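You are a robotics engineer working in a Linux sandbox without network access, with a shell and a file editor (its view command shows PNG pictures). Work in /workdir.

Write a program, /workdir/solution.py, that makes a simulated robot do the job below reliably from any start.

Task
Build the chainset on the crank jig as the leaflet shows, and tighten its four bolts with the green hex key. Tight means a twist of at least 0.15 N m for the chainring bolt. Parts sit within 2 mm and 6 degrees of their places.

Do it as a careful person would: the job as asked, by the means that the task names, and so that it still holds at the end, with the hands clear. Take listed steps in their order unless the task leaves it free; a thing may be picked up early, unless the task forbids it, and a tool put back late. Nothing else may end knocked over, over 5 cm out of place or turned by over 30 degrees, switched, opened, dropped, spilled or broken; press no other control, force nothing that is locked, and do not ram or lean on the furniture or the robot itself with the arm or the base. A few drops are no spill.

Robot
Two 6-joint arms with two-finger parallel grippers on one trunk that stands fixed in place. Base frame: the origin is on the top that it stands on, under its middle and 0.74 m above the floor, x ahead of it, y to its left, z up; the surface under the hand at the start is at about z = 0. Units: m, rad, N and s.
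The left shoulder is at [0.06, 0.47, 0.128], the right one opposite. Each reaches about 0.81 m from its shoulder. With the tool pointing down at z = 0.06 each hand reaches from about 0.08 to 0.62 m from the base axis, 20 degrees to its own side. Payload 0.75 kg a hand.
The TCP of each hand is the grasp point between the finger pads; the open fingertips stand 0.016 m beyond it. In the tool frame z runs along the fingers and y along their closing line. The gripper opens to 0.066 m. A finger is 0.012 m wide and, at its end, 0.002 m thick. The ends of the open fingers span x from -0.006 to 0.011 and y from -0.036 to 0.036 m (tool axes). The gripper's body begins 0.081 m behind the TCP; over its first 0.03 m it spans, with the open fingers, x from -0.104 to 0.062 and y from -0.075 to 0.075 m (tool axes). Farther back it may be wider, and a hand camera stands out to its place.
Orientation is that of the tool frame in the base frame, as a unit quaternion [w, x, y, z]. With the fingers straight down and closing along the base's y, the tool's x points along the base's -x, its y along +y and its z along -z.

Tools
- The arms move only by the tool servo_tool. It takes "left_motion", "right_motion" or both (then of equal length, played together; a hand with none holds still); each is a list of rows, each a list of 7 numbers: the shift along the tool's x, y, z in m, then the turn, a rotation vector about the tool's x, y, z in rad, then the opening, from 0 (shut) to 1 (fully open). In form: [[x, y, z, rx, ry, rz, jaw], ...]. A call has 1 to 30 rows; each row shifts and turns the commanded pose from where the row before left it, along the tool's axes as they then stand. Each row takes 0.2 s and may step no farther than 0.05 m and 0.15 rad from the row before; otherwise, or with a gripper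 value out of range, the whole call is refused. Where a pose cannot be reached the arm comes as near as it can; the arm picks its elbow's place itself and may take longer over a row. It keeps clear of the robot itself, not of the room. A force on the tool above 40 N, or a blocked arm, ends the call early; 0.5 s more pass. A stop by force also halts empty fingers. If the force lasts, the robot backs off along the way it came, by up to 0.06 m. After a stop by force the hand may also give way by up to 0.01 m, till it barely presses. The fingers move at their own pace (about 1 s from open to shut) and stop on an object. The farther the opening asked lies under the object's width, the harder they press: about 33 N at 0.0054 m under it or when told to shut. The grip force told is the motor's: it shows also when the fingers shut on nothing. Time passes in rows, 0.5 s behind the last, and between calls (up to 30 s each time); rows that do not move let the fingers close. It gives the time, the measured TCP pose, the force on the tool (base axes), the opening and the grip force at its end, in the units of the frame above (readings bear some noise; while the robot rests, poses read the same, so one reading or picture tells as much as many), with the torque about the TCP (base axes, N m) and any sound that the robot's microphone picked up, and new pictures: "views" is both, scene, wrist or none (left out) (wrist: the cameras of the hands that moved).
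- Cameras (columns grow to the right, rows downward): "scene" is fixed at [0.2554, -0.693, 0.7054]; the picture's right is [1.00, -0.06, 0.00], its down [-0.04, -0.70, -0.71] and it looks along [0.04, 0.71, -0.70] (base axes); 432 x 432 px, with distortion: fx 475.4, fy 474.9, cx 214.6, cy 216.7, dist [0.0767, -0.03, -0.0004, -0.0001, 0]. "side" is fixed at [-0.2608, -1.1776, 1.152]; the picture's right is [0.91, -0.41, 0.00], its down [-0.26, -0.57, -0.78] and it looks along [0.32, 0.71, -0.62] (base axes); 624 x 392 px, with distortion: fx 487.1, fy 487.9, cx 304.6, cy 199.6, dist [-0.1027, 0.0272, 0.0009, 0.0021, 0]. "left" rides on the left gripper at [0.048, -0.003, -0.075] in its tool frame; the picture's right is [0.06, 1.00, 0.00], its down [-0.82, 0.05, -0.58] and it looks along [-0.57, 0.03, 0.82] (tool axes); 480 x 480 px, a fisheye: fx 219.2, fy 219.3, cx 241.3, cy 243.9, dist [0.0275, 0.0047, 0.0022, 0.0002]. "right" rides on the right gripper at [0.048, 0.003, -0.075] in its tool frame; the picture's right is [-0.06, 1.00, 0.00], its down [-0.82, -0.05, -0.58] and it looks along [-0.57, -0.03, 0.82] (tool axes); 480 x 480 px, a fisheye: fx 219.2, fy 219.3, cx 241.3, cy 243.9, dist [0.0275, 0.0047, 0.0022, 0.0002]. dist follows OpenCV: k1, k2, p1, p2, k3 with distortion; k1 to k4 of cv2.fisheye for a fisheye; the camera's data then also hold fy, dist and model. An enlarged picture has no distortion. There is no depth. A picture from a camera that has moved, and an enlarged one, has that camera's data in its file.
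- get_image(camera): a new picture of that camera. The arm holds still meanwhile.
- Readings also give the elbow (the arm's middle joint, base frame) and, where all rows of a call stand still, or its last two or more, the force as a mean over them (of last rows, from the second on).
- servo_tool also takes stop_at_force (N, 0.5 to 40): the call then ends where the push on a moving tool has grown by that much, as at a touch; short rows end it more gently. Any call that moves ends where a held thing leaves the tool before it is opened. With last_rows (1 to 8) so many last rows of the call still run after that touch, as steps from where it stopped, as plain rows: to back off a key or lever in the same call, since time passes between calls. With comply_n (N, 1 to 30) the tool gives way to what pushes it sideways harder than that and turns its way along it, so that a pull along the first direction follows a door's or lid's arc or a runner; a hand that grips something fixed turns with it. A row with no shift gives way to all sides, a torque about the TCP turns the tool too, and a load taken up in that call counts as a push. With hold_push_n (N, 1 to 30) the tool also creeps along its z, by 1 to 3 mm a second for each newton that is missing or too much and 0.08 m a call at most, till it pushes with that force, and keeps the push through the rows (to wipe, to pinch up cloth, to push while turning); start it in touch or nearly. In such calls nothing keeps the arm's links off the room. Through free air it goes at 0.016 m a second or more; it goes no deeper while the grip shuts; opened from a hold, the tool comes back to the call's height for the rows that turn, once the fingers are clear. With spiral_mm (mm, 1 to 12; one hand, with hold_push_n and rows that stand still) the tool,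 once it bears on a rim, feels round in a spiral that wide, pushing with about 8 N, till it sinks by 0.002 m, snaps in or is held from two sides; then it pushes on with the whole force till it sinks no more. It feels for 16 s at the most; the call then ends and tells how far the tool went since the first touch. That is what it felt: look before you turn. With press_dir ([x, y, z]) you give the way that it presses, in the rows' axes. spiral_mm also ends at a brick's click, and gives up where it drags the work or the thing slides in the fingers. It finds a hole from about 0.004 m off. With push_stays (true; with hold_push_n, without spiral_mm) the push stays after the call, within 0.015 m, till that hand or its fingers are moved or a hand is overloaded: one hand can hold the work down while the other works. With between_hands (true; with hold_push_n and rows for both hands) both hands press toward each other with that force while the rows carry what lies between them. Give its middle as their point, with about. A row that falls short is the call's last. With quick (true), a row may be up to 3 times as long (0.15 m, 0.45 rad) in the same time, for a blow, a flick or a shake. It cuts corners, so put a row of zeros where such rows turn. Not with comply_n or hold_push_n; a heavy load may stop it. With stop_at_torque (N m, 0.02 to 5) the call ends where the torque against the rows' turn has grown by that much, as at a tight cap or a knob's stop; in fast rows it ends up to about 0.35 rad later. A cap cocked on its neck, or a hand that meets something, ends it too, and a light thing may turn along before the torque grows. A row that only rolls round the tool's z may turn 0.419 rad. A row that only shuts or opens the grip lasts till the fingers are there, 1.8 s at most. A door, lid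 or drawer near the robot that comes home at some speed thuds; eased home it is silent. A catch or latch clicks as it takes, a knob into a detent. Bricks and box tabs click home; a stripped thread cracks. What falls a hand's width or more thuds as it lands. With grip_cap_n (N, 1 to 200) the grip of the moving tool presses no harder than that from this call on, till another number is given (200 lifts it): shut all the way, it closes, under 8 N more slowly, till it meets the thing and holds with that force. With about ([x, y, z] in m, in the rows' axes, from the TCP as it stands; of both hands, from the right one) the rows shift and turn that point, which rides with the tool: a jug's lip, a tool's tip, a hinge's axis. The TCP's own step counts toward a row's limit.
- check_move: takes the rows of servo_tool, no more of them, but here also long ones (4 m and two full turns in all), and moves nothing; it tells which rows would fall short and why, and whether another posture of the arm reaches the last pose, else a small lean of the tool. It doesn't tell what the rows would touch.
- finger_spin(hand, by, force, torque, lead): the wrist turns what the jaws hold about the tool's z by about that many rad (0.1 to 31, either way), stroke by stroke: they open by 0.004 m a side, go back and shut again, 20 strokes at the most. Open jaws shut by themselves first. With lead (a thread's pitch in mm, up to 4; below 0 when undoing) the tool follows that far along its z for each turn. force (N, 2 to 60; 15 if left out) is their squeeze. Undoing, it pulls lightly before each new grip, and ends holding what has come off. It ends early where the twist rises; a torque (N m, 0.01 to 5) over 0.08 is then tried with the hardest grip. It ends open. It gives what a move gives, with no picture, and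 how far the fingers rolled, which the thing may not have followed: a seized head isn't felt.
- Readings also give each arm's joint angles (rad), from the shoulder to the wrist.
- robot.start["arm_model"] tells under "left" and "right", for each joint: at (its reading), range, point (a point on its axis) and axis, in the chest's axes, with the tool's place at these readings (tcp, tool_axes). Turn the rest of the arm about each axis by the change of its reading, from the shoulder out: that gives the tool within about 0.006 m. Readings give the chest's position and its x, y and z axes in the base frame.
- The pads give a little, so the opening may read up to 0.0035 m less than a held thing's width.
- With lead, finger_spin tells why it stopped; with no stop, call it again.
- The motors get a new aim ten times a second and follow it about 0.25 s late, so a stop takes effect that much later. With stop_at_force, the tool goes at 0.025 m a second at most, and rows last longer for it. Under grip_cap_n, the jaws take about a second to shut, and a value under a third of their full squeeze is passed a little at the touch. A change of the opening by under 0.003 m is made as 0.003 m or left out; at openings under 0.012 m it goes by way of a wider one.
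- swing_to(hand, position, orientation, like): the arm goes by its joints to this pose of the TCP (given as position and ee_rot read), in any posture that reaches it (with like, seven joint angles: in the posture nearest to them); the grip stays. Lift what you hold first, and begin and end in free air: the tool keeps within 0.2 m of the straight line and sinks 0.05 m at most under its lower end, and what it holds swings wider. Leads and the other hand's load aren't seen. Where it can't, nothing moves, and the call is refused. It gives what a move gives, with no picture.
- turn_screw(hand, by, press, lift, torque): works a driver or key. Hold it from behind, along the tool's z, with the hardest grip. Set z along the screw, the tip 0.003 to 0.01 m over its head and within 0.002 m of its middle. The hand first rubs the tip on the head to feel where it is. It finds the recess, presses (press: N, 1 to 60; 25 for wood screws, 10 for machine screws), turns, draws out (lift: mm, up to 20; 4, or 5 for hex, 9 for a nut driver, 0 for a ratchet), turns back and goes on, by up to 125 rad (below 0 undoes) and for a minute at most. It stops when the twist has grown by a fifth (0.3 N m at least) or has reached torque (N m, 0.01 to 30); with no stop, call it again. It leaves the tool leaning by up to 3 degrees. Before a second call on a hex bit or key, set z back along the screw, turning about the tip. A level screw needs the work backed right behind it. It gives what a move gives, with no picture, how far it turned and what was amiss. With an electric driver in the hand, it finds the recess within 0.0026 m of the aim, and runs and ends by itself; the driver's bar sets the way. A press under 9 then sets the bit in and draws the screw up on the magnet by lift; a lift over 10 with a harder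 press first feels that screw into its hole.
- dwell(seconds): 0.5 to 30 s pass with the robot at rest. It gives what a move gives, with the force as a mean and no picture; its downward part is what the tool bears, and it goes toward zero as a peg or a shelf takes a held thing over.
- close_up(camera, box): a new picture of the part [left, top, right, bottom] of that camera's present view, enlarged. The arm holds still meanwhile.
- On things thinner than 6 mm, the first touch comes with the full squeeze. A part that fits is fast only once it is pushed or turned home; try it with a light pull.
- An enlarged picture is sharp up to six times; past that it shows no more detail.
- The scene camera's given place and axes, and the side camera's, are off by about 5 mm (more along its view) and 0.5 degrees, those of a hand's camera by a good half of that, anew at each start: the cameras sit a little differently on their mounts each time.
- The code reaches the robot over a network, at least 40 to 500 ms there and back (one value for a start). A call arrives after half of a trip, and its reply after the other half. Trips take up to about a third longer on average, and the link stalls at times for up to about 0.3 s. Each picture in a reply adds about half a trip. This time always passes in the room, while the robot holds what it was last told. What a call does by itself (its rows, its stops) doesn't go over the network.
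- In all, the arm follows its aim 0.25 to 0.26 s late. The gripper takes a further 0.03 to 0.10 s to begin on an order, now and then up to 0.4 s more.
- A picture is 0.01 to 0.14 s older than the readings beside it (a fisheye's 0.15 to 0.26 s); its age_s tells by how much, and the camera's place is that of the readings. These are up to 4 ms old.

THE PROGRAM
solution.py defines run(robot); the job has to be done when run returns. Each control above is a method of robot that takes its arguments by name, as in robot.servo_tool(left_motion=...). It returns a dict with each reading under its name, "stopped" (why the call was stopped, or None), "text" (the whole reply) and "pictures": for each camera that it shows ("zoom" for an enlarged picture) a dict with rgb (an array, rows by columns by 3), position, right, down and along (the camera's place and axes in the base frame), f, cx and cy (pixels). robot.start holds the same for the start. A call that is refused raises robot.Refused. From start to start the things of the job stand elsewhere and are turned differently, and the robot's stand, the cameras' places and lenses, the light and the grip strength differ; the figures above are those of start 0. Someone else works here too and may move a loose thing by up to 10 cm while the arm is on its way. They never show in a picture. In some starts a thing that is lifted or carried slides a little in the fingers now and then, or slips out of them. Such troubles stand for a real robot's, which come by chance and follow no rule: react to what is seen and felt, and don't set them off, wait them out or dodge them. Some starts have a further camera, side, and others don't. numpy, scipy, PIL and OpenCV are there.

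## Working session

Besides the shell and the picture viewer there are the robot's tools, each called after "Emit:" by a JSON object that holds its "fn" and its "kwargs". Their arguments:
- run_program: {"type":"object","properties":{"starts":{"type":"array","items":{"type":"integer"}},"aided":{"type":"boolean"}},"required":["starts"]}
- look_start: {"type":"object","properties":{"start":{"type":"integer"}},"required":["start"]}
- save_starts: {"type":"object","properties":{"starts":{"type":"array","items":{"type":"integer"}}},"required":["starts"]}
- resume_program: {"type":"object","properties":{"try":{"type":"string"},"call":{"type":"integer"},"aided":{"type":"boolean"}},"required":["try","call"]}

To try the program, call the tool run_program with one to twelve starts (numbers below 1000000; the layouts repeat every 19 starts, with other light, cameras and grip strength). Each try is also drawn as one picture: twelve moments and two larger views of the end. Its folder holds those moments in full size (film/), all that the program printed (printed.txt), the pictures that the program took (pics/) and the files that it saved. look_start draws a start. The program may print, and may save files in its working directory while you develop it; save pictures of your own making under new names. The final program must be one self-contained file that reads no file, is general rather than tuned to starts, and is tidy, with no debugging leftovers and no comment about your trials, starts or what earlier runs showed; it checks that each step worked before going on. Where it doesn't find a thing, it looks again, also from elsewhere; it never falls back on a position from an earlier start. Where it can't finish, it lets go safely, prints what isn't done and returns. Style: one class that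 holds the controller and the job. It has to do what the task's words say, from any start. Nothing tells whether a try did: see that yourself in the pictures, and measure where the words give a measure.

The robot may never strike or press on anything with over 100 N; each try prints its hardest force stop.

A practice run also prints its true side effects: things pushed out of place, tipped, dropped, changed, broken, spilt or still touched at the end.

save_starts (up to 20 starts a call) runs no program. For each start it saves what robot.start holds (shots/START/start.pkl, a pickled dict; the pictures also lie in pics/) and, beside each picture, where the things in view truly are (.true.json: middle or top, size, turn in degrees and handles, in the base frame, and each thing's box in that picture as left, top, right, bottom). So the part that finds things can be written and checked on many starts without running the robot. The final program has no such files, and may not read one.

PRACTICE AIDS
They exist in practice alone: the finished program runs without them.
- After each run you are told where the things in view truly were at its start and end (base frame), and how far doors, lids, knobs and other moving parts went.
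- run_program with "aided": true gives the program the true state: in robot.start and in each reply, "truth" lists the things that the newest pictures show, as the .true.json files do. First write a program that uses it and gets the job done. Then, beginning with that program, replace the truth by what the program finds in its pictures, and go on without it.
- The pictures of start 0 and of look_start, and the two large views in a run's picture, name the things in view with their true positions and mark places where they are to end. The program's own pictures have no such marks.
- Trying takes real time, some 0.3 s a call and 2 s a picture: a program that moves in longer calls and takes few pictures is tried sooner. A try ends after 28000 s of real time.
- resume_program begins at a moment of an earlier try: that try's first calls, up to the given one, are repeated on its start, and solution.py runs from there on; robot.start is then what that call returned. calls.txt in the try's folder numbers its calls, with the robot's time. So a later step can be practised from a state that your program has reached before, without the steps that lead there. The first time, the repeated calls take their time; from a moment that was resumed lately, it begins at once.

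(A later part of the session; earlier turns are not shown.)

Emit:
{"fn": "run_program", "kwargs": {"starts": [112,113,114,115,116,117,118,119,120,121,122,123]}}

```text
start 112: the program ran to its end; ended at 2509 s after 1120 calls; force stops 0; side effects: none; picture: runs/039_start112/film.png
truly, at the start (base frame, m): crank arm middle [0.461, 0.0, 0.037], turned -96.0 degrees; chain guard middle [0.46, 0.263, 0.028], turned -96.0 degrees; big chainring middle [0.411, -0.225, 0.026], turned -96.0 degrees; small chainring middle [0.291, 0.241, 0.026], turned -96.0 degrees; chainring spacer middle [0.278, -0.18, 0.023], turned -96.0 degrees; chainring spacer middle [0.274, -0.216, 0.023], turned -96.0 degrees; chainring spacer middle [0.27, -0.251, 0.023], turned -96.0 degrees; chainring spacer middle [0.266, -0.287, 0.023], turned -96.0 degrees; chainring bolt middle [0.255, -0.345, 0.018], turned 134.0 degrees; chainring bolt middle [0.14, -0.047, 0.006], turned 81.0 degrees; chainring bolt middle [0.161, -0.356, 0.007], turned -128.0 degrees; chainring bolt middle [0.298, -0.26, 0.018], turned -160.0 degrees; hex key middle [0.313, -0.335, 0.064], turned -6.0 degrees; crank jig middle [0.282, -0.024, 0.032], turned -96.0 degrees; chainset board middle [0.361, 0.007, 0.024], turned -96.0 degrees; chainset leaflet middle [0.643, -0.018, 0.133], turned -95.0 degrees
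truly, at the end (base frame, m): crank arm middle [0.283, -0.02, 0.055], turned -96.0 degrees; chain guard middle [0.291, 0.05, 0.057], turned -96.0 degrees; big chainring middle [0.291, 0.05, 0.062], turned -97.0 degrees; small chainring middle [0.291, 0.05, 0.07], turned -96.0 degrees; chainring spacer middle [0.32, 0.074, 0.066], turned 160.0 degrees; chainring spacer middle [0.268, 0.08, 0.066], turned 159.0 degrees; chainring spacer middle [0.315, 0.021, 0.066], turned 178.0 degrees; chainring spacer middle [0.262, 0.026, 0.066], turned -1.0 degrees; chainring bolt middle [0.315, 0.021, 0.071], turned -97.0 degrees; chainring bolt middle [0.321, 0.074, 0.071], turned 169.0 degrees; chainring bolt middle [0.261, 0.027, 0.071], turned -123.0 degrees; chainring bolt middle [0.267, 0.08, 0.071], turned -52.0 degrees; hex key middle [0.312, -0.333, 0.064], turned -6.0 degrees; scrap tray middle [0.372, -0.708, 0.013], turned -96.0 degrees; crank jig middle [0.282, -0.024, 0.032], turned -96.0 degrees; chainset board middle [0.361, 0.007, 0.024], turned -96.0 degrees
The chainset is built and its four bolts are tight.

start 113: the program ran to its end; ended at 1838 s after 884 calls; force stops 0; side effects: none; picture: runs/039_start113/film.png
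truly, at the start (base frame, m): crank arm middle [0.428, 0.048, 0.037], turned -84.0 degrees; chain guard middle [0.37, 0.304, 0.028], turned -84.0 degrees; big chainring middle [0.428, -0.182, 0.026], turned -84.0 degrees; small chainring middle [0.209, 0.246, 0.026], turned -84.0 degrees; chainring spacer middle [0.288, -0.167, 0.023], turned -84.0 degrees; chainring spacer middle [0.292, -0.203, 0.023], turned -84.0 degrees; chainring spacer middle [0.296, -0.239, 0.023], turned -84.0 degrees; chainring spacer middle [0.3, -0.275, 0.023], turned -84.0 degrees; chainring bolt middle [0.265, -0.255, 0.018], turned -137.0 degrees; chainring bolt middle [0.355, 0.072, 0.018], turned 153.0 degrees; chainring bolt middle [0.356, -0.09, 0.018], turned -122.0 degrees; chainring bolt middle [0.179, 0.032, 0.018], turned 84.0 degrees; hex key middle [0.356, -0.311, 0.064], turned 6.0 degrees; crank jig middle [0.258, -0.015, 0.032], turned -84.0 degrees; chainset board middle [0.329, 0.033, 0.024], turned -84.0 degrees; chainset leaflet middle [0.605, 0.056, 0.133], turned -83.0 degrees
truly, at the end (base frame, m): crank arm middle [0.255, -0.012, 0.055], turned -84.0 degrees; chain guard middle [0.248, 0.059, 0.057], turned -85.0 degrees; big chainring middle [0.248, 0.059, 0.062], turned -84.0 degrees; small chainring middle [0.248, 0.059, 0.07], turned -85.0 degrees; chainring spacer middle [0.272, 0.088, 0.066], turned 50.0 degrees; chainring spacer middle [0.219, 0.083, 0.066], turned -169.0 degrees; chainring spacer middle [0.277, 0.035, 0.066], turned -159.0 degrees; chainring spacer middle [0.224, 0.03, 0.066], turned -163.0 degrees; chainring bolt middle [0.219, 0.083, 0.071], turned 2.0 degrees; chainring bolt middle [0.224, 0.03, 0.071], turned -37.0 degrees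; chainring bolt middle [0.277, 0.035, 0.071], turned -82.0 degrees; chainring bolt middle [0.272, 0.088, 0.071], turned 18.0 degrees; hex key middle [0.35, -0.313, 0.064], turned 5.0 degrees; scrap tray middle [0.495, -0.663, 0.013], turned -84.0 degrees; chainset leaflet middle [0.605, 0.056, 0.133], turned -83.0 degrees; chainset board middle [0.326, 0.032, 0.024], turned -84.0 degrees
The chainset is built and its four bolts are tight.

start 114: the program ran to its end; ended at 1814 s after 1032 calls; force stops 0; side effects: none; picture: runs/039_start114/film.png
truly, at the start (base frame, m): crank arm middle [0.458, 0.05, 0.037], turned -84.0 degrees; chain guard middle [0.402, 0.306, 0.028], turned -84.0 degrees; big chainring middle [0.457, -0.181, 0.026], turned -84.0 degrees; small chainring middle [0.241, 0.249, 0.026], turned -84.0 degrees; chainring spacer middle [0.318, -0.165, 0.023], turned -84.0 degrees; chainring spacer middle [0.322, -0.201, 0.023], turned -84.0 degrees; chainring spacer middle [0.325, -0.237, 0.023], turned -84.0 degrees; chainring spacer middle [0.329, -0.272, 0.023], turned -84.0 degrees; chainring bolt middle [0.212, -0.196, 0.006], turned -174.0 degrees; chainring bolt middle [0.4, -0.004, 0.018], turned 112.0 degrees; chainring bolt middle [0.285, -0.167, 0.018], turned 81.0 degrees; chainring bolt middle [0.413, -0.34, 0.006], turned -126.0 degrees; crank jig middle [0.289, -0.012, 0.032], turned -84.0 degrees; chainset board middle [0.359, 0.035, 0.024], turned -84.0 degrees; hex key middle [0.385, -0.309, 0.064], turned 6.0 degrees; chainset leaflet middle [0.642, 0.051, 0.133], turned -83.0 degrees
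truly, at the end (base frame, m): crank arm middle [0.289, -0.008, 0.055], turned -84.0 degrees; chain guard middle [0.282, 0.063, 0.057], turned -84.0 degrees; big chainring middle [0.282, 0.063, 0.062], turned -84.0 degrees; small chainring middle [0.282, 0.063, 0.07], turned -84.0 degrees; chainring spacer middle [0.305, 0.092, 0.066], turned 61.0 degrees; chainring spacer middle [0.253, 0.087, 0.066], turned -180.0 degrees; chainring spacer middle [0.311, 0.039, 0.066], turned 32.0 degrees; chainring spacer middle [0.258, 0.033, 0.066], turned 6.0 degrees; chainring bolt middle [0.258, 0.033, 0.071], turned -131.0 degrees; chainring bolt middle [0.252, 0.087, 0.071], turned 160.0 degrees; chainring bolt middle [0.311, 0.039, 0.071], turned -65.0 degrees; chainring bolt middle [0.306, 0.092, 0.071], turned -150.0 degrees; hex key middle [0.387, -0.309, 0.064], turned 5.0 degrees; scrap tray middle [0.522, -0.662, 0.013], turned -84.0 degrees; chainset board middle [0.36, 0.035, 0.024], turned -84.0 degrees; chainset leaflet middle [0.642, 0.051, 0.133], turned -83.0 degrees
The chainset is built and its four bolts are tight.

start 115: the program ran to its end; ended at 1667 s after 914 calls; force stops 0; side effects: none; picture: runs/039_start115/film.png
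truly, at the start (base frame, m): crank arm middle [0.453, 0.006, 0.037], turned -87.0 degrees; chain guard middle [0.411, 0.265, 0.028], turned -87.0 degrees; big chainring middle [0.439, -0.224, 0.026], turned -87.0 degrees; small chainring middle [0.247, 0.217, 0.026], turned -87.0 degrees; chainring spacer middle [0.3, -0.201, 0.023], turned -87.0 degrees; chainring spacer middle [0.302, -0.237, 0.023], turned -87.0 degrees; chainring spacer middle [0.304, -0.273, 0.023], turned -87.0 degrees; chainring spacer middle [0.305, -0.309, 0.023], turned -87.0 degrees; chainring bolt middle [0.23, 0.125, 0.018], turned -72.0 degrees; chainring bolt middle [0.375, -0.018, 0.018], turned -64.0 degrees; chainring bolt middle [0.214, -0.334, 0.018], turned -1.0 degrees; chainring bolt middle [0.202, -0.133, 0.018], turned -47.0 degrees; crank jig middle [0.28, -0.046, 0.032], turned -87.0 degrees; chainset board middle [0.353, -0.003, 0.024], turned -87.0 degrees; hex key middle [0.359, -0.348, 0.064], turned 3.0 degrees; chainset leaflet middle [0.631, 0.006, 0.133], turned -88.0 degrees
truly, at the end (base frame, m): crank arm middle [0.28, -0.043, 0.055], turned -87.0 degrees; chain guard middle [0.277, 0.028, 0.057], turned -177.0 degrees; big chainring middle [0.277, 0.028, 0.062], turned -87.0 degrees; small chainring middle [0.278, 0.028, 0.07], turned -88.0 degrees; chainring spacer middle [0.303, 0.056, 0.066], turned 178.0 degrees; chainring spacer middle [0.25, 0.054, 0.066], turned -141.0 degrees; chainring spacer middle [0.305, 0.003, 0.066], turned -139.0 degrees; chainring spacer middle [0.252, 0.0, 0.066], turned -143.0 degrees; chainring bolt middle [0.303, 0.056, 0.071], turned 37.0 degrees; chainring bolt middle [0.252, 0.0, 0.071], turned -157.0 degrees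; chainring bolt middle [0.305, 0.002, 0.071], turned -88.0 degrees; chainring bolt middle [0.249, 0.054, 0.071], turned -35.0 degrees; hex key middle [0.359, -0.349, 0.064], turned 3.0 degrees; scrap tray middle [0.476, -0.708, 0.013], turned -87.0 degrees; crank jig middle [0.28, -0.047, 0.032], turned -87.0 degrees
The chainset is built and its four bolts are tight.

start 116: the program ran to its end; ended at 1837 s after 974 calls; force stops 0; side effects: none; picture: runs/039_start116/film.png
truly, at the start (base frame, m): crank arm middle [0.414, -0.035, 0.037], turned -96.0 degrees; chain guard middle [0.409, 0.228, 0.028], turned -96.0 degrees; big chainring middle [0.367, -0.261, 0.026], turned -96.0 degrees; small chainring middle [0.24, 0.204, 0.026], turned -96.0 degrees; chainring spacer middle [0.234, -0.217, 0.023], turned -96.0 degrees; chainring spacer middle [0.23, -0.253, 0.023], turned -96.0 degrees; chainring spacer middle [0.227, -0.289, 0.023], turned -96.0 degrees; chainring spacer middle [0.223, -0.325, 0.023], turned -96.0 degrees; chainring bolt middle [0.107, -0.266, 0.006], turned 172.0 degrees; chainring bolt middle [0.338, -0.146, 0.018], turned 64.0 degrees; chainring bolt middle [0.164, -0.349, 0.018], turned 155.0 degrees; chainring bolt middle [0.122, -0.158, 0.006], turned -151.0 degrees; hex key middle [0.271, -0.372, 0.064], turned -6.0 degrees; chainset board middle [0.314, -0.029, 0.024], turned -96.0 degrees; crank jig middle [0.236, -0.062, 0.032], turned -96.0 degrees; chainset leaflet middle [0.593, -0.056, 0.133], turned -96.0 degrees
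truly, at the end (base frame, m): crank arm middle [0.236, -0.058, 0.055], turned -96.0 degrees; chain guard middle [0.243, 0.012, 0.057], turned -96.0 degrees; big chainring middle [0.243, 0.013, 0.062], turned -96.0 degrees; small chainring middle [0.244, 0.013, 0.07], turned -96.0 degrees; chainring spacer middle [0.272, 0.037, 0.066], turned 7.0 degrees; chainring spacer middle [0.219, 0.042, 0.066], turned -164.0 degrees; chainring spacer middle [0.267, -0.017, 0.066], turned -14.0 degrees; chainring spacer middle [0.214, -0.011, 0.066], turned -144.0 degrees; chainring bolt middle [0.267, -0.017, 0.071], turned -107.0 degrees; chainring bolt middle [0.219, 0.042, 0.071], turned 47.0 degrees; chainring bolt middle [0.214, -0.011, 0.071], turned 162.0 degrees; chainring bolt middle [0.273, 0.037, 0.071], turned 149.0 degrees; hex key middle [0.271, -0.372, 0.064], turned -6.0 degrees; scrap tray middle [0.335, -0.745, 0.013], turned -96.0 degrees; crank jig middle [0.236, -0.062, 0.032], turned -96.0 degrees; chainset board middle [0.314, -0.029, 0.024], turned -96.0 degrees
The chainset is built and its four bolts are tight.

start 117: the program ran to its end; ended at 1668 s after 813 calls; force stops 0; side effects: none; picture: runs/039_start117/film.png
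truly, at the start (base frame, m): crank arm middle [0.377, 0.013, 0.037], turned -83.0 degrees; chain guard middle [0.316, 0.269, 0.028], turned -83.0 degrees; big chainring middle [0.379, -0.217, 0.026], turned -83.0 degrees; small chainring middle [0.156, 0.209, 0.026], turned -83.0 degrees; chainring spacer middle [0.24, -0.204, 0.023], turned -83.0 degrees; chainring spacer middle [0.244, -0.239, 0.023], turned -83.0 degrees; chainring spacer middle [0.248, -0.275, 0.023], turned -83.0 degrees; chainring spacer middle [0.252, -0.311, 0.023], turned -83.0 degrees; chainring bolt middle [0.392, -0.329, 0.018], turned 52.0 degrees; chainring bolt middle [0.14, -0.081, 0.018], turned 15.0 degrees; chainring bolt middle [0.211, -0.228, 0.018], turned 75.0 degrees; chainring bolt middle [0.206, -0.358, 0.018], turned 132.0 degrees; hex key middle [0.309, -0.346, 0.064], turned 7.0 degrees; chainset board middle [0.278, -0.003, 0.024], turned -83.0 degrees; crank jig middle [0.208, -0.051, 0.032], turned -83.0 degrees; chainset leaflet middle [0.56, -0.005, 0.133], turned -84.0 degrees
truly, at the end (base frame, m): crank arm middle [0.205, -0.048, 0.055], turned -84.0 degrees; chain guard middle [0.198, 0.023, 0.057], turned -84.0 degrees; big chainring middle [0.197, 0.022, 0.062], turned -84.0 degrees; small chainring middle [0.198, 0.023, 0.07], turned -84.0 degrees; chainring spacer middle [0.221, 0.052, 0.066], turned -134.0 degrees; chainring spacer middle [0.168, 0.046, 0.066], turned -138.0 degrees; chainring spacer middle [0.227, -0.001, 0.066], turned -125.0 degrees; chainring spacer middle [0.174, -0.007, 0.066], turned -132.0 degrees; chainring bolt middle [0.174, -0.007, 0.071], turned -72.0 degrees; chainring bolt middle [0.221, 0.052, 0.071], turned -65.0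 degrees; chainring bolt middle [0.168, 0.046, 0.071], turned -22.0 degrees; chainring bolt middle [0.227, -0.001, 0.071], turned -43.0 degrees; hex key middle [0.304, -0.348, 0.064], turned 6.0 degrees; scrap tray middle [0.452, -0.697, 0.013], turned -83.0 degrees; crank jig middle [0.206, -0.052, 0.032], turned -84.0 degrees; chainset leaflet middle [0.56, -0.005, 0.133], turned -84.0 degrees
The chainset is built and its four bolts are tight.

start 118: the program ran to its end; ended at 1725 s after 950 calls; force stops 0; side effects: none; picture: runs/039_start118/film.png
truly, at the start (base frame, m): crank arm middle [0.454, -0.022, 0.037], turned -95.0 degrees; chain guard middle [0.444, 0.241, 0.028], turned -95.0 degrees; big chainring middle [0.411, -0.248, 0.026], turned -95.0 degrees; small chainring middle [0.276, 0.214, 0.026], turned -95.0 degrees; chainring spacer middle [0.276, -0.207, 0.023], turned -95.0 degrees; chainring spacer middle [0.274, -0.243, 0.023], turned -95.0 degrees; chainring spacer middle [0.271, -0.279, 0.023], turned -95.0 degrees; chainring spacer middle [0.268, -0.315, 0.023], turned -95.0 degrees; chainring bolt middle [0.183, -0.237, 0.018], turned 174.0 degrees; chainring bolt middle [0.277, -0.401, 0.007], turned -52.0 degrees; chainring bolt middle [0.234, -0.325, 0.018], turned 87.0 degrees; chainring bolt middle [0.323, -0.401, 0.007], turned 63.0 degrees; crank jig middle [0.276, -0.051, 0.032], turned -95.0 degrees; chainset board middle [0.354, -0.017, 0.024], turned -95.0 degrees; hex key middle [0.316, -0.361, 0.064], turned -5.0 degrees; chainset leaflet middle [0.636, -0.034, 0.133], turned -93.0 degrees
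truly, at the end (base frame, m): crank arm middle [0.28, -0.049, 0.055], turned -95.0 degrees; chain guard middle [0.286, 0.021, 0.057], turned -95.0 degrees; big chainring middle [0.287, 0.022, 0.062], turned -95.0 degrees; small chainring middle [0.287, 0.022, 0.07], turned -95.0 degrees; chainring spacer middle [0.315, 0.046, 0.066], turned -178.0 degrees; chainring spacer middle [0.263, 0.051, 0.066], turned 29.0 degrees; chainring spacer middle [0.311, -0.008, 0.066], turned -160.0 degrees; chainring spacer middle [0.258, -0.003, 0.066], turned -155.0 degrees; chainring bolt middle [0.262, 0.051, 0.071], turned -41.0 degrees; chainring bolt middle [0.311, -0.007, 0.071], turned -54.0 degrees; chainring bolt middle [0.257, -0.003, 0.071], turned 157.0 degrees; chainring bolt middle [0.315, 0.046, 0.071], turned -86.0 degrees; hex key middle [0.319, -0.363, 0.064], turned -5.0 degrees; scrap tray middle [0.387, -0.732, 0.013], turned -95.0 degrees; crank jig middle [0.279, -0.053, 0.032], turned -95.0 degrees; chainset board middle [0.357, -0.019, 0.024], turned -95.0 degrees
The chainset is built and its four bolts are tight.

start 119: the program ran to its end; ended at 1620 s after 911 calls; force stops 0; side effects: none; picture: runs/039_start119/film.png
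truly, at the start (base frame, m): crank arm middle [0.418, 0.04, 0.037], turned -95.0 degrees; chain guard middle [0.41, 0.303, 0.028], turned -95.0 degrees; big chainring middle [0.374, -0.186, 0.026], turned -95.0 degrees; small chainring middle [0.241, 0.277, 0.026], turned -95.0 degrees; chainring spacer middle [0.24, -0.145, 0.023], turned -95.0 degrees; chainring spacer middle [0.237, -0.181, 0.023], turned -95.0 degrees; chainring spacer middle [0.234, -0.217, 0.023], turned -95.0 degrees; chainring spacer middle [0.231, -0.252, 0.023], turned -95.0 degrees; chainring bolt middle [0.252, 0.153, 0.018], turned 175.0 degrees; chainring bolt middle [0.279, -0.199, 0.018], turned 22.0 degrees; chainring bolt middle [0.152, -0.266, 0.018], turned 56.0 degrees; chainring bolt middle [0.261, -0.255, 0.018], turned -36.0 degrees; hex key middle [0.279, -0.299, 0.064], turned -5.0 degrees; chainset board middle [0.318, 0.044, 0.024], turned -95.0 degrees; crank jig middle [0.24, 0.011, 0.032], turned -95.0 degrees; chainset leaflet middle [0.599, 0.016, 0.133], turned -95.0 degrees
truly, at the end (base frame, m): crank arm middle [0.24, 0.014, 0.055], turned -95.0 degrees; chain guard middle [0.246, 0.085, 0.057], turned -95.0 degrees; big chainring middle [0.246, 0.085, 0.062], turned -95.0 degrees; small chainring middle [0.246, 0.085, 0.07], turned -95.0 degrees; chainring spacer middle [0.275, 0.109, 0.066], turned 71.0 degrees; chainring spacer middle [0.222, 0.114, 0.066], turned 141.0 degrees; chainring spacer middle [0.271, 0.056, 0.066], turned 26.0 degrees; chainring bolt middle [0.275, 0.11, 0.071], turned -16.0 degrees; chainring bolt middle [0.217, 0.061, 0.071], turned -134.0 degrees; chainring bolt middle [0.222, 0.114, 0.071], turned 134.0 degrees; chainring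 bolt middle [0.271, 0.056, 0.071], turned -62.0 degrees; hex key middle [0.28, -0.299, 0.064], turned -4.0 degrees; scrap tray middle [0.348, -0.671, 0.013], turned -95.0 degrees; chainset board middle [0.318, 0.044, 0.024], turned -95.0 degrees; rusty bearing middle [0.324, -0.774, 0.024], turned 85.0 degrees; chainset leaflet middle [0.599, 0.016, 0.133], turned -95.0 degrees
The chainset is built and its four bolts are tight.

start 120: the program ran to its end; ended at 4797 s after 2795 calls; force stops 0; side effects: crank jig was pushed out of place; picture: runs/039_start120/film.png
truly, at the start (base frame, m): crank arm middle [0.462, 0.057, 0.037], turned -84.0 degrees; chain guard middle [0.406, 0.314, 0.028], turned -84.0 degrees; big chainring middle [0.461, -0.173, 0.026], turned -84.0 degrees; small chainring middle [0.245, 0.257, 0.026], turned -84.0 degrees; chainring spacer middle [0.322, -0.157, 0.023], turned -84.0 degrees; chainring spacer middle [0.326, -0.193, 0.023], turned -84.0 degrees; chainring spacer middle [0.329, -0.229, 0.023], turned -84.0 degrees; chainring spacer middle [0.333, -0.265, 0.023], turned -84.0 degrees; chainring bolt middle [0.461, -0.069, 0.018], turned -173.0 degrees; chainring bolt middle [0.216, -0.051, 0.018], turned -135.0 degrees; chainring bolt middle [0.38, -0.342, 0.007], turned 169.0 degrees; chainring bolt middle [0.313, -0.296, 0.018], turned 80.0 degrees; hex key middle [0.389, -0.301, 0.064], turned 6.0 degrees; chainset board middle [0.363, 0.043, 0.024], turned -84.0 degrees; crank jig middle [0.293, -0.004, 0.032], turned -84.0 degrees; chainset leaflet middle [0.642, 0.072, 0.133], turned -84.0 degrees
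truly, at the end (base frame, m): crank arm middle [0.246, -0.005, 0.054], turned -127.0 degrees; chain guard middle [0.289, 0.052, 0.057], turned -127.0 degrees; big chainring middle [0.289, 0.051, 0.062], turned -127.0 degrees; small chainring middle [0.289, 0.052, 0.07], turned -127.0 degrees; chainring spacer middle [0.326, 0.057, 0.067], turned 110.0 degrees; chainring spacer middle [0.284, 0.089, 0.066], turned 151.0 degrees; chainring spacer middle [0.294, 0.014, 0.066], turned 154.0 degrees; chainring spacer middle [0.251, 0.046, 0.066], turned 152.0 degrees; chainring bolt middle [0.294, 0.014, 0.07], turned -56.0 degrees; chainring bolt middle [0.327, 0.057, 0.071], turned 44.0 degrees; chainring bolt middle [0.284, 0.089, 0.071], turned -94.0 degrees; chainring bolt middle [0.251, 0.046, 0.07], turned -58.0 degrees; hex key middle [0.375, 0.258, 0.027], turned 42.0 degrees; scrap tray middle [0.526, -0.654, 0.013], turned -84.0 degrees; chainset board middle [0.363, 0.043, 0.024], turned -84.0 degrees; chainset leaflet middle [0.642, 0.072, 0.133], turned -84.0 degrees
Gave up, as it took too many tries. Not done: tightening bolt3, tightening bolt1, putting the key back, checking the chainset

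start 121: the program ran to its end; ended at 2250 s after 1063 calls; force stops 0; side effects: none; picture: runs/039_start121/film.png
truly, at the start (base frame, m): crank arm middle [0.48, -0.009, 0.037], turned -96.0 degrees; chain guard middle [0.479, 0.254, 0.028], turned -96.0 degrees; big chainring middle [0.429, -0.234, 0.026], turned -96.0 degrees; small chainring middle [0.31, 0.233, 0.026], turned -96.0 degrees; chainring spacer middle [0.296, -0.188, 0.023], turned -96.0 degrees; chainring spacer middle [0.292, -0.224, 0.023], turned -96.0 degrees; chainring spacer middle [0.288, -0.26, 0.023], turned -96.0 degrees; chainring spacer middle [0.284, -0.296, 0.023], turned -96.0 degrees; chainring bolt middle [0.388, -0.097, 0.018], turned -151.0 degrees; chainring bolt middle [0.212, -0.09, 0.018], turned 96.0 degrees; chainring bolt middle [0.314, -0.379, 0.006], turned -171.0 degrees; chainring bolt middle [0.372, -0.013, 0.018], turned -161.0 degrees; hex key middle [0.331, -0.343, 0.064], turned -6.0 degrees; crank jig middle [0.301, -0.033, 0.032], turned -96.0 degrees; chainset board middle [0.38, -0.002, 0.024], turned -96.0 degrees; chainset leaflet middle [0.66, -0.035, 0.133], turned -96.0 degrees
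truly, at the end (base frame, m): crank arm middle [0.301, -0.029, 0.055], turned -97.0 degrees; chain guard middle [0.309, 0.042, 0.057], turned -96.0 degrees; big chainring middle [0.309, 0.042, 0.062], turned -96.0 degrees; small chainring middle [0.31, 0.042, 0.07], turned -97.0 degrees; chainring spacer middle [0.339, 0.066, 0.066], turned 50.0 degrees; chainring spacer middle [0.286, 0.072, 0.066], turned 34.0 degrees; chainring spacer middle [0.333, 0.012, 0.066], turned 6.0 degrees; chainring spacer middle [0.28, 0.018, 0.066], turned -164.0 degrees; chainring bolt middle [0.286, 0.072, 0.071], turned -152.0 degrees; chainring bolt middle [0.339, 0.066, 0.071], turned -83.0 degrees; chainring bolt middle [0.28, 0.018, 0.071], turned 174.0 degrees; chainring bolt middle [0.333, 0.012, 0.071], turned -100.0 degrees; hex key middle [0.332, -0.344, 0.064], turned -7.0 degrees; scrap tray middle [0.389, -0.717, 0.013], turned -96.0 degrees; crank jig middle [0.301, -0.033, 0.032], turned -97.0 degrees
The chainset is built and its four bolts are tight.

start 122: the program ran to its end; ended at 1736 s after 972 calls; force stops 0; side effects: none; picture: runs/039_start122/film.png
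truly, at the start (base frame, m): crank arm middle [0.431, 0.018, 0.037], turned -91.0 degrees; chain guard middle [0.405, 0.279, 0.028], turned -91.0 degrees; big chainring middle [0.402, -0.211, 0.026], turned -91.0 degrees; small chainring middle [0.239, 0.242, 0.026], turned -91.0 degrees; chainring spacer middle [0.266, -0.178, 0.023], turned -91.0 degrees; chainring spacer middle [0.265, -0.214, 0.023], turned -91.0 degrees; chainring spacer middle [0.264, -0.25, 0.023], turned -91.0 degrees; chainring spacer middle [0.264, -0.286, 0.023], turned -91.0 degrees; chainring bolt middle [0.289, -0.365, 0.007], turned -14.0 degrees; chainring bolt middle [0.211, -0.331, 0.018], turned 136.0 degrees; chainring bolt middle [0.179, -0.074, 0.018], turned 166.0 degrees; chainring bolt middle [0.156, -0.194, 0.007], turned -124.0 degrees; hex key middle [0.315, -0.329, 0.064], turned -1.0 degrees; chainset board middle [0.331, 0.016, 0.024], turned -91.0 degrees; crank jig middle [0.255, -0.023, 0.032], turned -91.0 degrees; chainset leaflet middle [0.608, 0.023, 0.133], turned -90.0 degrees
truly, at the end (base frame, m): crank arm middle [0.253, -0.019, 0.055], turned -91.0 degrees; chain guard middle [0.255, 0.052, 0.057], turned -91.0 degrees; big chainring middle [0.255, 0.051, 0.062], turned -91.0 degrees; small chainring middle [0.255, 0.052, 0.07], turned -91.0 degrees; chainring spacer middle [0.282, 0.078, 0.066], turned 173.0 degrees; chainring spacer middle [0.229, 0.079, 0.066], turned -179.0 degrees; chainring spacer middle [0.281, 0.024, 0.066], turned -165.0 degrees; chainring spacer middle [0.228, 0.025, 0.066], turned -160.0 degrees; chainring bolt middle [0.229, 0.079, 0.071], turned 76.0 degrees; chainring bolt middle [0.281, 0.024, 0.071], turned -97.0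 degrees; chainring bolt middle [0.283, 0.078, 0.071], turned 41.0 degrees; chainring bolt middle [0.228, 0.025, 0.071], turned 174.0 degrees; hex key middle [0.311, -0.33, 0.064], turned -2.0 degrees; scrap tray middle [0.409, -0.696, 0.013], turned -91.0 degrees; chainset board middle [0.329, 0.015, 0.024], turned -91.0 degrees; crank jig middle [0.253, -0.024, 0.032], turned -91.0 degrees
The chainset is built and its four bolts are tight.

start 123: the program ran to its end; ended at 1829 s after 993 calls; force stops 0; side effects: none; picture: runs/039_start123/film.png
truly, at the start (base frame, m): crank arm middle [0.457, 0.134, 0.037], turned -85.0 degrees; chain guard middle [0.403, 0.391, 0.028], turned -85.0 degrees; big chainring middle [0.454, -0.097, 0.026], turned -85.0 degrees; small chainring middle [0.242, 0.335, 0.026], turned -85.0 degrees; chainring spacer middle [0.315, -0.08, 0.023], turned -85.0 degrees; chainring spacer middle [0.318, -0.116, 0.023], turned -85.0 degrees; chainring spacer middle [0.322, -0.151, 0.023], turned -85.0 degrees; chainring spacer middle [0.325, -0.187, 0.023], turned -85.0 degrees; chainring bolt middle [0.398, 0.154, 0.018], turned -99.0 degrees; chainring bolt middle [0.181, 0.147, 0.007], turned -102.0 degrees; chainring bolt middle [0.208, 0.07, 0.018], turned -179.0 degrees; chainring bolt middle [0.204, -0.181, 0.006], turned -162.0 degrees; crank jig middle [0.287, 0.073, 0.032], turned -85.0 degrees; hex key middle [0.381, -0.224, 0.064], turned 5.0 degrees; chainset board middle [0.358, 0.12, 0.024], turned -85.0 degrees; chainset leaflet middle [0.637, 0.222, 0.133], turned -84.0 degrees
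truly, at the end (base frame, m): crank arm middle [0.287, 0.077, 0.055], turned -85.0 degrees; chain guard middle [0.281, 0.148, 0.057], turned -85.0 degrees; big chainring middle [0.281, 0.148, 0.062], turned -85.0 degrees; small chainring middle [0.281, 0.148, 0.07], turned -85.0 degrees; chainring spacer middle [0.305, 0.177, 0.066], turned 50.0 degrees; chainring spacer middle [0.252, 0.172, 0.066], turned 66.0 degrees; chainring spacer middle [0.31, 0.124, 0.066], turned 81.0 degrees; chainring spacer middle [0.257, 0.119, 0.066], turned 148.0 degrees; chainring bolt middle [0.252, 0.172, 0.071], turned 125.0 degrees; chainring bolt middle [0.257, 0.119, 0.071], turned 180.0 degrees; chainring bolt middle [0.305, 0.177, 0.071], turned -7.0 degrees; chainring bolt middle [0.31, 0.124, 0.071], turned 134.0 degrees; hex key middle [0.382, -0.225, 0.064], turned 6.0 degrees; chainset leaflet middle [0.637, 0.222, 0.133], turned -84.0 degrees; scrap tray middle [0.515, -0.578, 0.013], turned -85.0 degrees; chainset board middle [0.358, 0.12, 0.024], turned -85.0 degrees
The chainset is built and its four bolts are tight.
```

View /workdir/runs/039_start120/film.png

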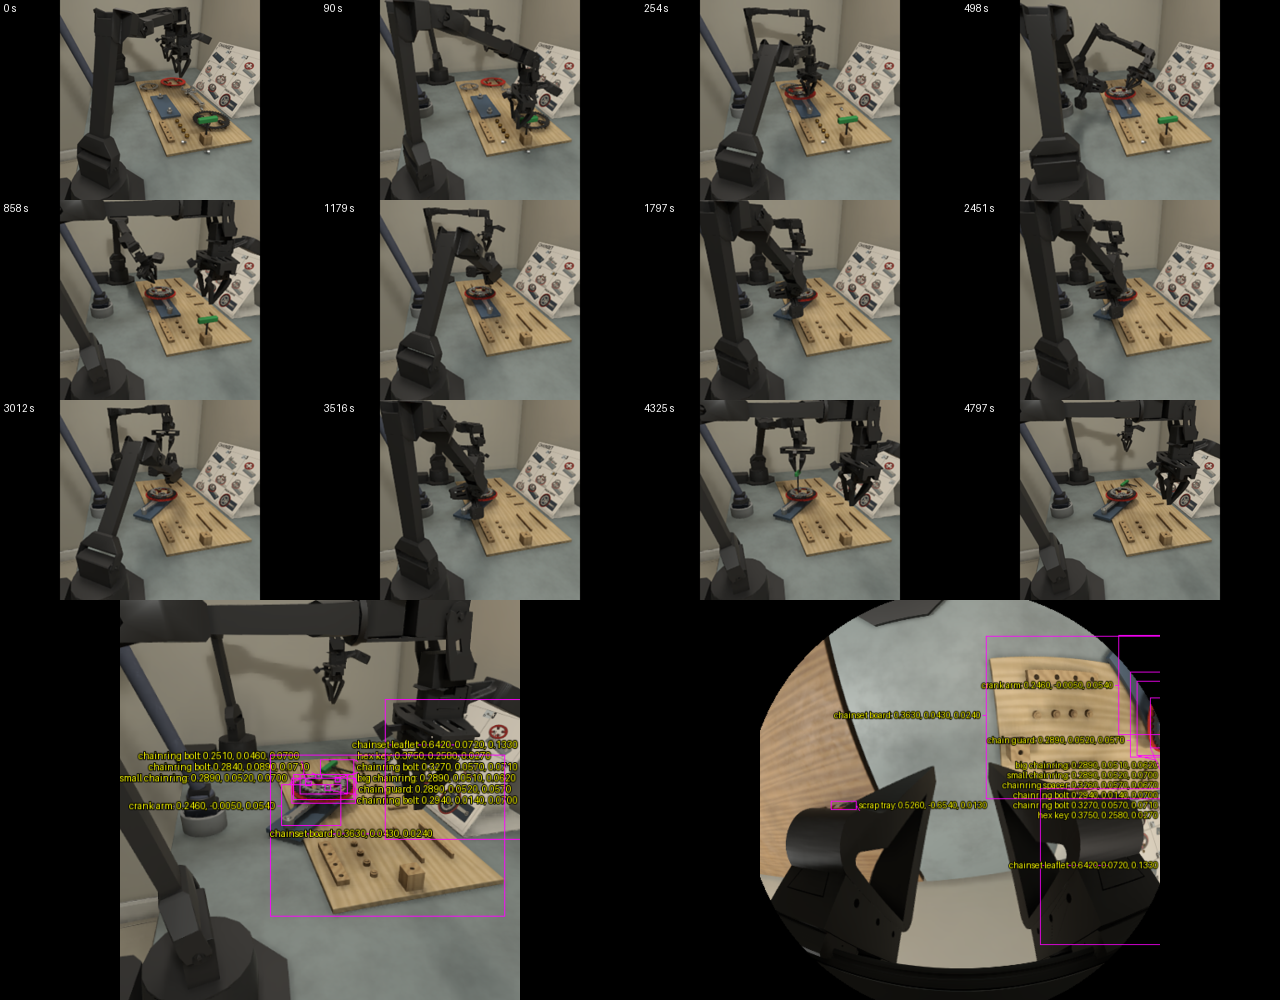

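```bash
cd /workdir; ls runs/039_start120; sed -n 700,705p runs/039_start120/calls.txt | cut -c1-300; cat tools/sheet.py
```

```text
calls.txt
film
film.png
pics
printed.txt
solution.py
700 1330.1 s servo_tool
701 1330.2 s close_up
702 1330.9 s close_up
703 1338.2 s servo_tool
704 1338.3 s close_up
705 1339.0 s close_up
import sys,glob,os,cv2,numpy as np
run=sys.argv[1]; a,b=int(sys.argv[2]),int(sys.argv[3]); size=int(sys.argv[4]) if len(sys.argv)>4 else 320
fs=[f for f in sorted(glob.glob(f'/workdir/runs/{run}/pics/*_zoom.png'),key=lambda f:int(os.path.basename(f).split('_')[0])) if a<=int(os.path.basename(f).split('_')[0])<=b]
ims=[]
for f in fs:
    im=cv2.resize(cv2.imread(f),(size,size),interpolation=cv2.INTER_AREA); cv2.putText(im,os.path.basename(f).split('_')[0],(3,16),0,0.55,(0,255,255),2); ims.append(im)
n=max(1,1280//size)
while len(ims)%n: ims.append(np.zeros_like(ims[0]))
cv2.imwrite('/workdir/pics/sheet.png',np.vstack([np.hstack(ims[i:i+n]) for i in range(0,len(ims),n)])); print(len(fs))
```

```bash
cd /workdir; awk '$2>1150 && $2<1900' runs/039_start120/calls.txt | awk '{ if ($4!=last) {printf "\n%s %s %s", $1,$2,$4; n=0} else printf "."; last=$4}' | grep -E "servo_tool\.{5,}" ; python3 tools/sheet.py 039_start120 690 960 160
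```

```text
619 1189.2 servo_tool.........
651 1249.4 servo_tool........................
706 1340.8 servo_tool........
745 1402.7 servo_tool.........
787 1471.0 servo_tool.......
798 1484.5 servo_tool.......
809 1498.0 servo_tool.......
820 1511.7 servo_tool.......
831 1525.5 servo_tool.......
842 1539.3 servo_tool.......
853 1552.8 servo_tool.......
864 1566.5 servo_tool.......
885 1608.1 servo_tool......
894 1624.8 servo_tool........................
922 1666.1 servo_tool.......
933 1679.8 servo_tool.......
944 1693.5 servo_tool.......
955 1707.2 servo_tool.......
966 1720.8 servo_tool.......
977 1734.5 servo_tool.......
988 1748.0 servo_tool.......
999 1761.8 servo_tool......
1026 1811.0 servo_tool........................
84
```

View /workdir/pics/sheet.png

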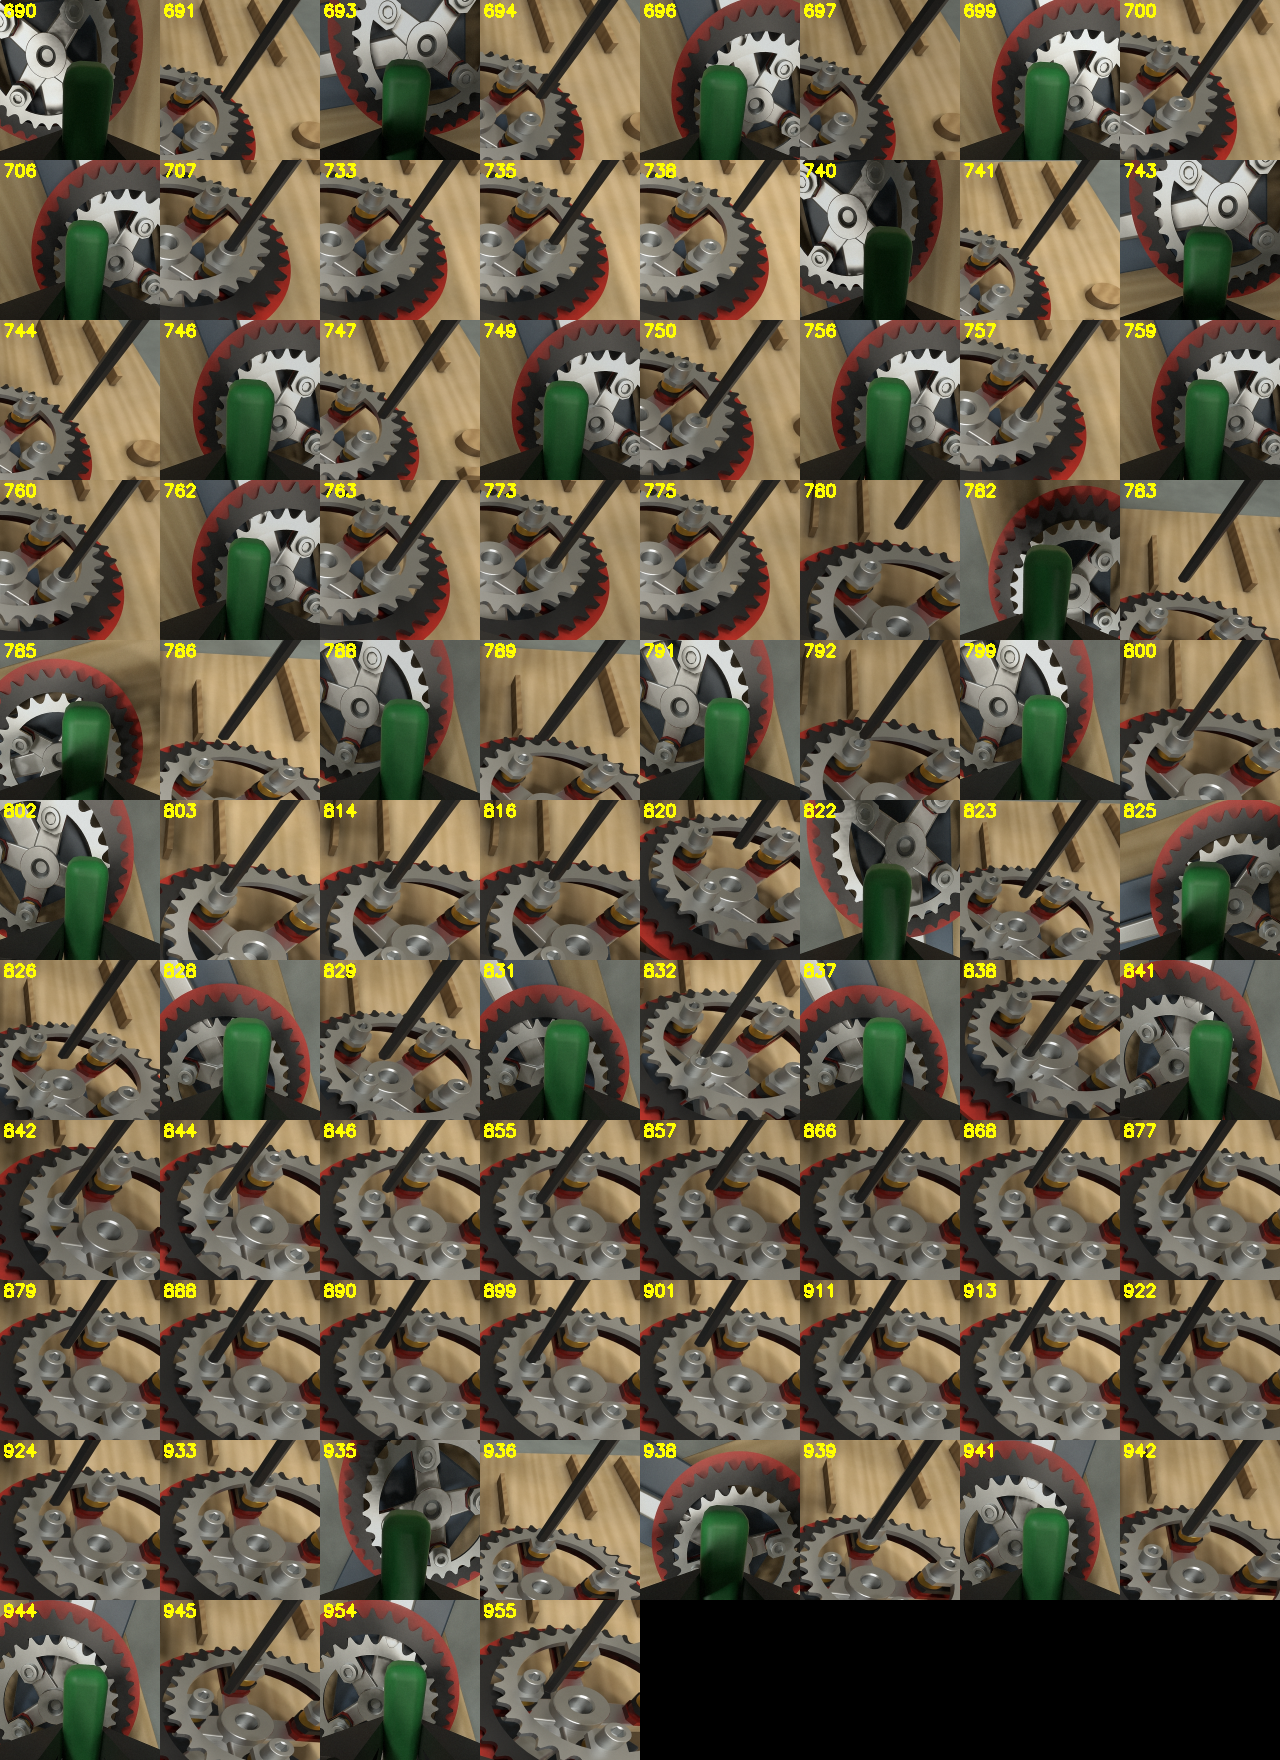

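```bash
cd /workdir; sed -n 63,69p src/e_core.py; sed -n 9,82p src/g_move.py; sed -n 142,159p src/h_handle.py; sed -n 740,760p runs/039_start120/calls.txt
```

```text
    def note(self, reply):
        for side, arm in self.arms.items():
            arm.joints = read_joints(reply, side)
            arm.opening = reply[side + '_opening'] * 1000
            arm.force, arm.torque = norm(reply[side + '_contact_force']), reply[side + '_moment'][2]
        return reply

    def play(self, arm, aims, rest=1):
        """Sends the motors a run of aims (joint angles), a row each."""
        rows, jaw, arm.watching = [], float(arm.jaw / FULL_OPENING), False
        for aim in aims:
            step = six_of(inv(arm.command) @ forward(arm.side, np.clip(aim, JOINT_LOW + 0.02, JOINT_HIGH - 0.02)))
            parts = int(max(norm(step[:3]) / 48, norm(step[3:]) / (0.145 if norm(step[:5]) > 1e-8 else 0.4))) + 1
            for way in [arm.command @ nudge(step * (k + 1) / parts) for k in range(parts)]:
                rows.append((six_of(inv(arm.command) @ way) * np.repeat([0.001, 1], 3)).round(8).tolist() + [jaw])
                arm.command = way
        rows += [[0.0] * 6 + [jaw]] * rest
        for first in range(0, len(rows), 30):
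            reply = self.note(self.robot.servo_tool(**{arm.side + '_motion': rows[first:first + 30]}))
            if reply['stopped'] or 'out of reach' in reply['text']:
                arm.command = read_pose(reply, arm.side)
                raise RuntimeError(f'the {arm.side} arm did not finish a move')

    def steer(self, arm, path, rest=1, free=True):
        """Takes the joints through these readings, with their aims leading by their play and sag.

        The robot's commanded pose drifts from the sum of the rows; where a free move ends tells by how much.
        """
        if not passable(path):
            raise RuntimeError(f'the {arm.side} arm cannot reach a pose on its way')
        aims, turned_at, way = [], arm.joints, np.zeros(6)
        for joints in path:
            going = (np.abs(joints - turned_at) > 0.4 * SCATTER) | ((joints - turned_at) * way > 0)
            way, turned_at = np.where(going, np.sign(joints - turned_at), way), np.where(going, joints, turned_at)
            aims.append(joints + lead(joints, way) + arm.lag * way)
        self.play(arm, aims, rest)
        if free and arm.force < 15:
            short = np.clip(path[-1] - arm.joints, -0.02, 0.02)
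            believed = forward(arm.side, aims[-1] - 0.3 * np.abs(way) * short)
            arm.command = believed @ inv(forward(arm.side, aims[-1])) @ arm.command
            arm.lag = np.clip(arm.lag + 0.1 * way * short, -2 * SCATTER, 2 * SCATTER)

    def set_jaw(self, arm, opening):
        rest = 2 + int(abs(opening - arm.opening) / 12)
        arm.jaw = min(opening, FULL_OPENING)
        self.play(arm, [], rest)

    def within_reach(self, arm, tool):
        """Joint readings for a pose on the way, drawn in or pushed out if it lies too far or too near; or None."""
        foot = self.foot(arm)
        for shift in np.outer(range(50), (3, -2)).ravel():
            pose = frame(shift * unit((foot - tool)[:3, 3] * (1, 1, 0))) @ tool
            joints = self.joints_for(arm, pose)
            if (joints is not None and joints[2] > 0.4 and joints[4] < JOINT_HIGH[4] - 0.03
                    and own_gap(joints, inv(foot) @ pose) > -2):
                return joints
        return None

    def line(self, arm, start, goal, pace):
        step = six_of(inv(start) @ goal)
        count = int(max(norm(step[:3]), 250 * norm(step[3:])) / pace) + 1
        return [self.within_reach(arm, start @ nudge(step * (k + 1) / count)) for k in range(count)]

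    def slide(self, arm, goal, pace=10.0, free=True):
        """Moves the tool in a straight line, by `pace` millimetres a row."""
        self.steer(arm, self.line(arm, self.tool(arm), goal, pace), free=free)

    def sink(self, arm, goal, within, tries, free=False):
        """Takes the tool to a goal's height by the shoulder alone."""
        for _ in range(tries):
            short = (self.tool(arm) - goal)[2, 3]
            if abs(short) > within and arm.force < 20:
                rate = (self.tool(arm, arm.joints + 1e-3 * SHOULDER_ONLY) - self.tool(arm))[2, 3] / 1e-3
                turns = np.linspace(0, short / rate, int(abs(short) / 3) + 3)[1:]
                self.steer(arm, [arm.joints - SHOULDER_ONLY * turn for turn in turns], free=free)

    def twist(self, arm, by, point=(0, 0, 0)):
        """Turns the motors' aim about the tool's z through a point of the tool."""
        turns = np.linspace(0, by, int(abs(by) / 0.39) + 3)[1:]
        self.play(arm, [backward(arm.side, arm.command @ about(point, turn)) for turn in turns])

    def thread(self, arm, mouth, depth, sway):
        """Aims the load at the pose where it enters, bears down and wiggles; true once it has gone `depth` in."""
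        fit, press = FITS[kind_of(arm.held)], 3 if arm.held in RIMS else 4.5
        middle = np.mean(fit.bores, 0)
        self.settle(arm, mouth @ inv(arm.grip), apply(arm.grip, middle), fit.aim, above=3.5, tries=5)
        self.sink(arm, at(z=-press) @ mouth @ inv(arm.grip), 1.5, 2)
        for radius in (0, 1.0, 2.2):
            if radius or sway > 0.1:
                poses = [at(*polar(radius * np.sin(np.pi * t), 6 * np.pi * t), -press)
                         @ about(apply(mouth, middle), sway * np.sin(2 * np.pi * t)) for t in np.linspace(0, 1, 29)]
                self.steer(arm, [self.within_reach(arm, pose @ mouth @ inv(arm.grip)) for pose in poses], free=False)
            miss = apply(inv(mouth) @ self.check_load(arm, mouth, bent=True), fit.bores) - fit.bores
            if norm(miss[:, :2]).max() > 3.5:
                break
            if np.sort(miss[:, 2])[:2].max() < -depth and norm(miss[:, :2]).max() < min(fit.off[0], 2.5):
                return True
        return False

740 1392.0 s close_up
741 1392.7 s close_up
742 1399.9 s servo_tool
743 1400.0 s close_up
744 1400.7 s close_up
745 1402.7 s servo_tool
746 1404.3 s servo_tool
747 1405.9 s servo_tool
748 1407.5 s servo_tool
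749 1408.8 s servo_tool
750 1410.0 s servo_tool
751 1411.2 s servo_tool
752 1412.4 s servo_tool
753 1413.7 s servo_tool
754 1414.9 s servo_tool
755 1415.0 s close_up
756 1417.3 s servo_tool
757 1417.5 s close_up
758 1419.2 s servo_tool
759 1424.8 s servo_tool
760 1427.0 s servo_tool
```

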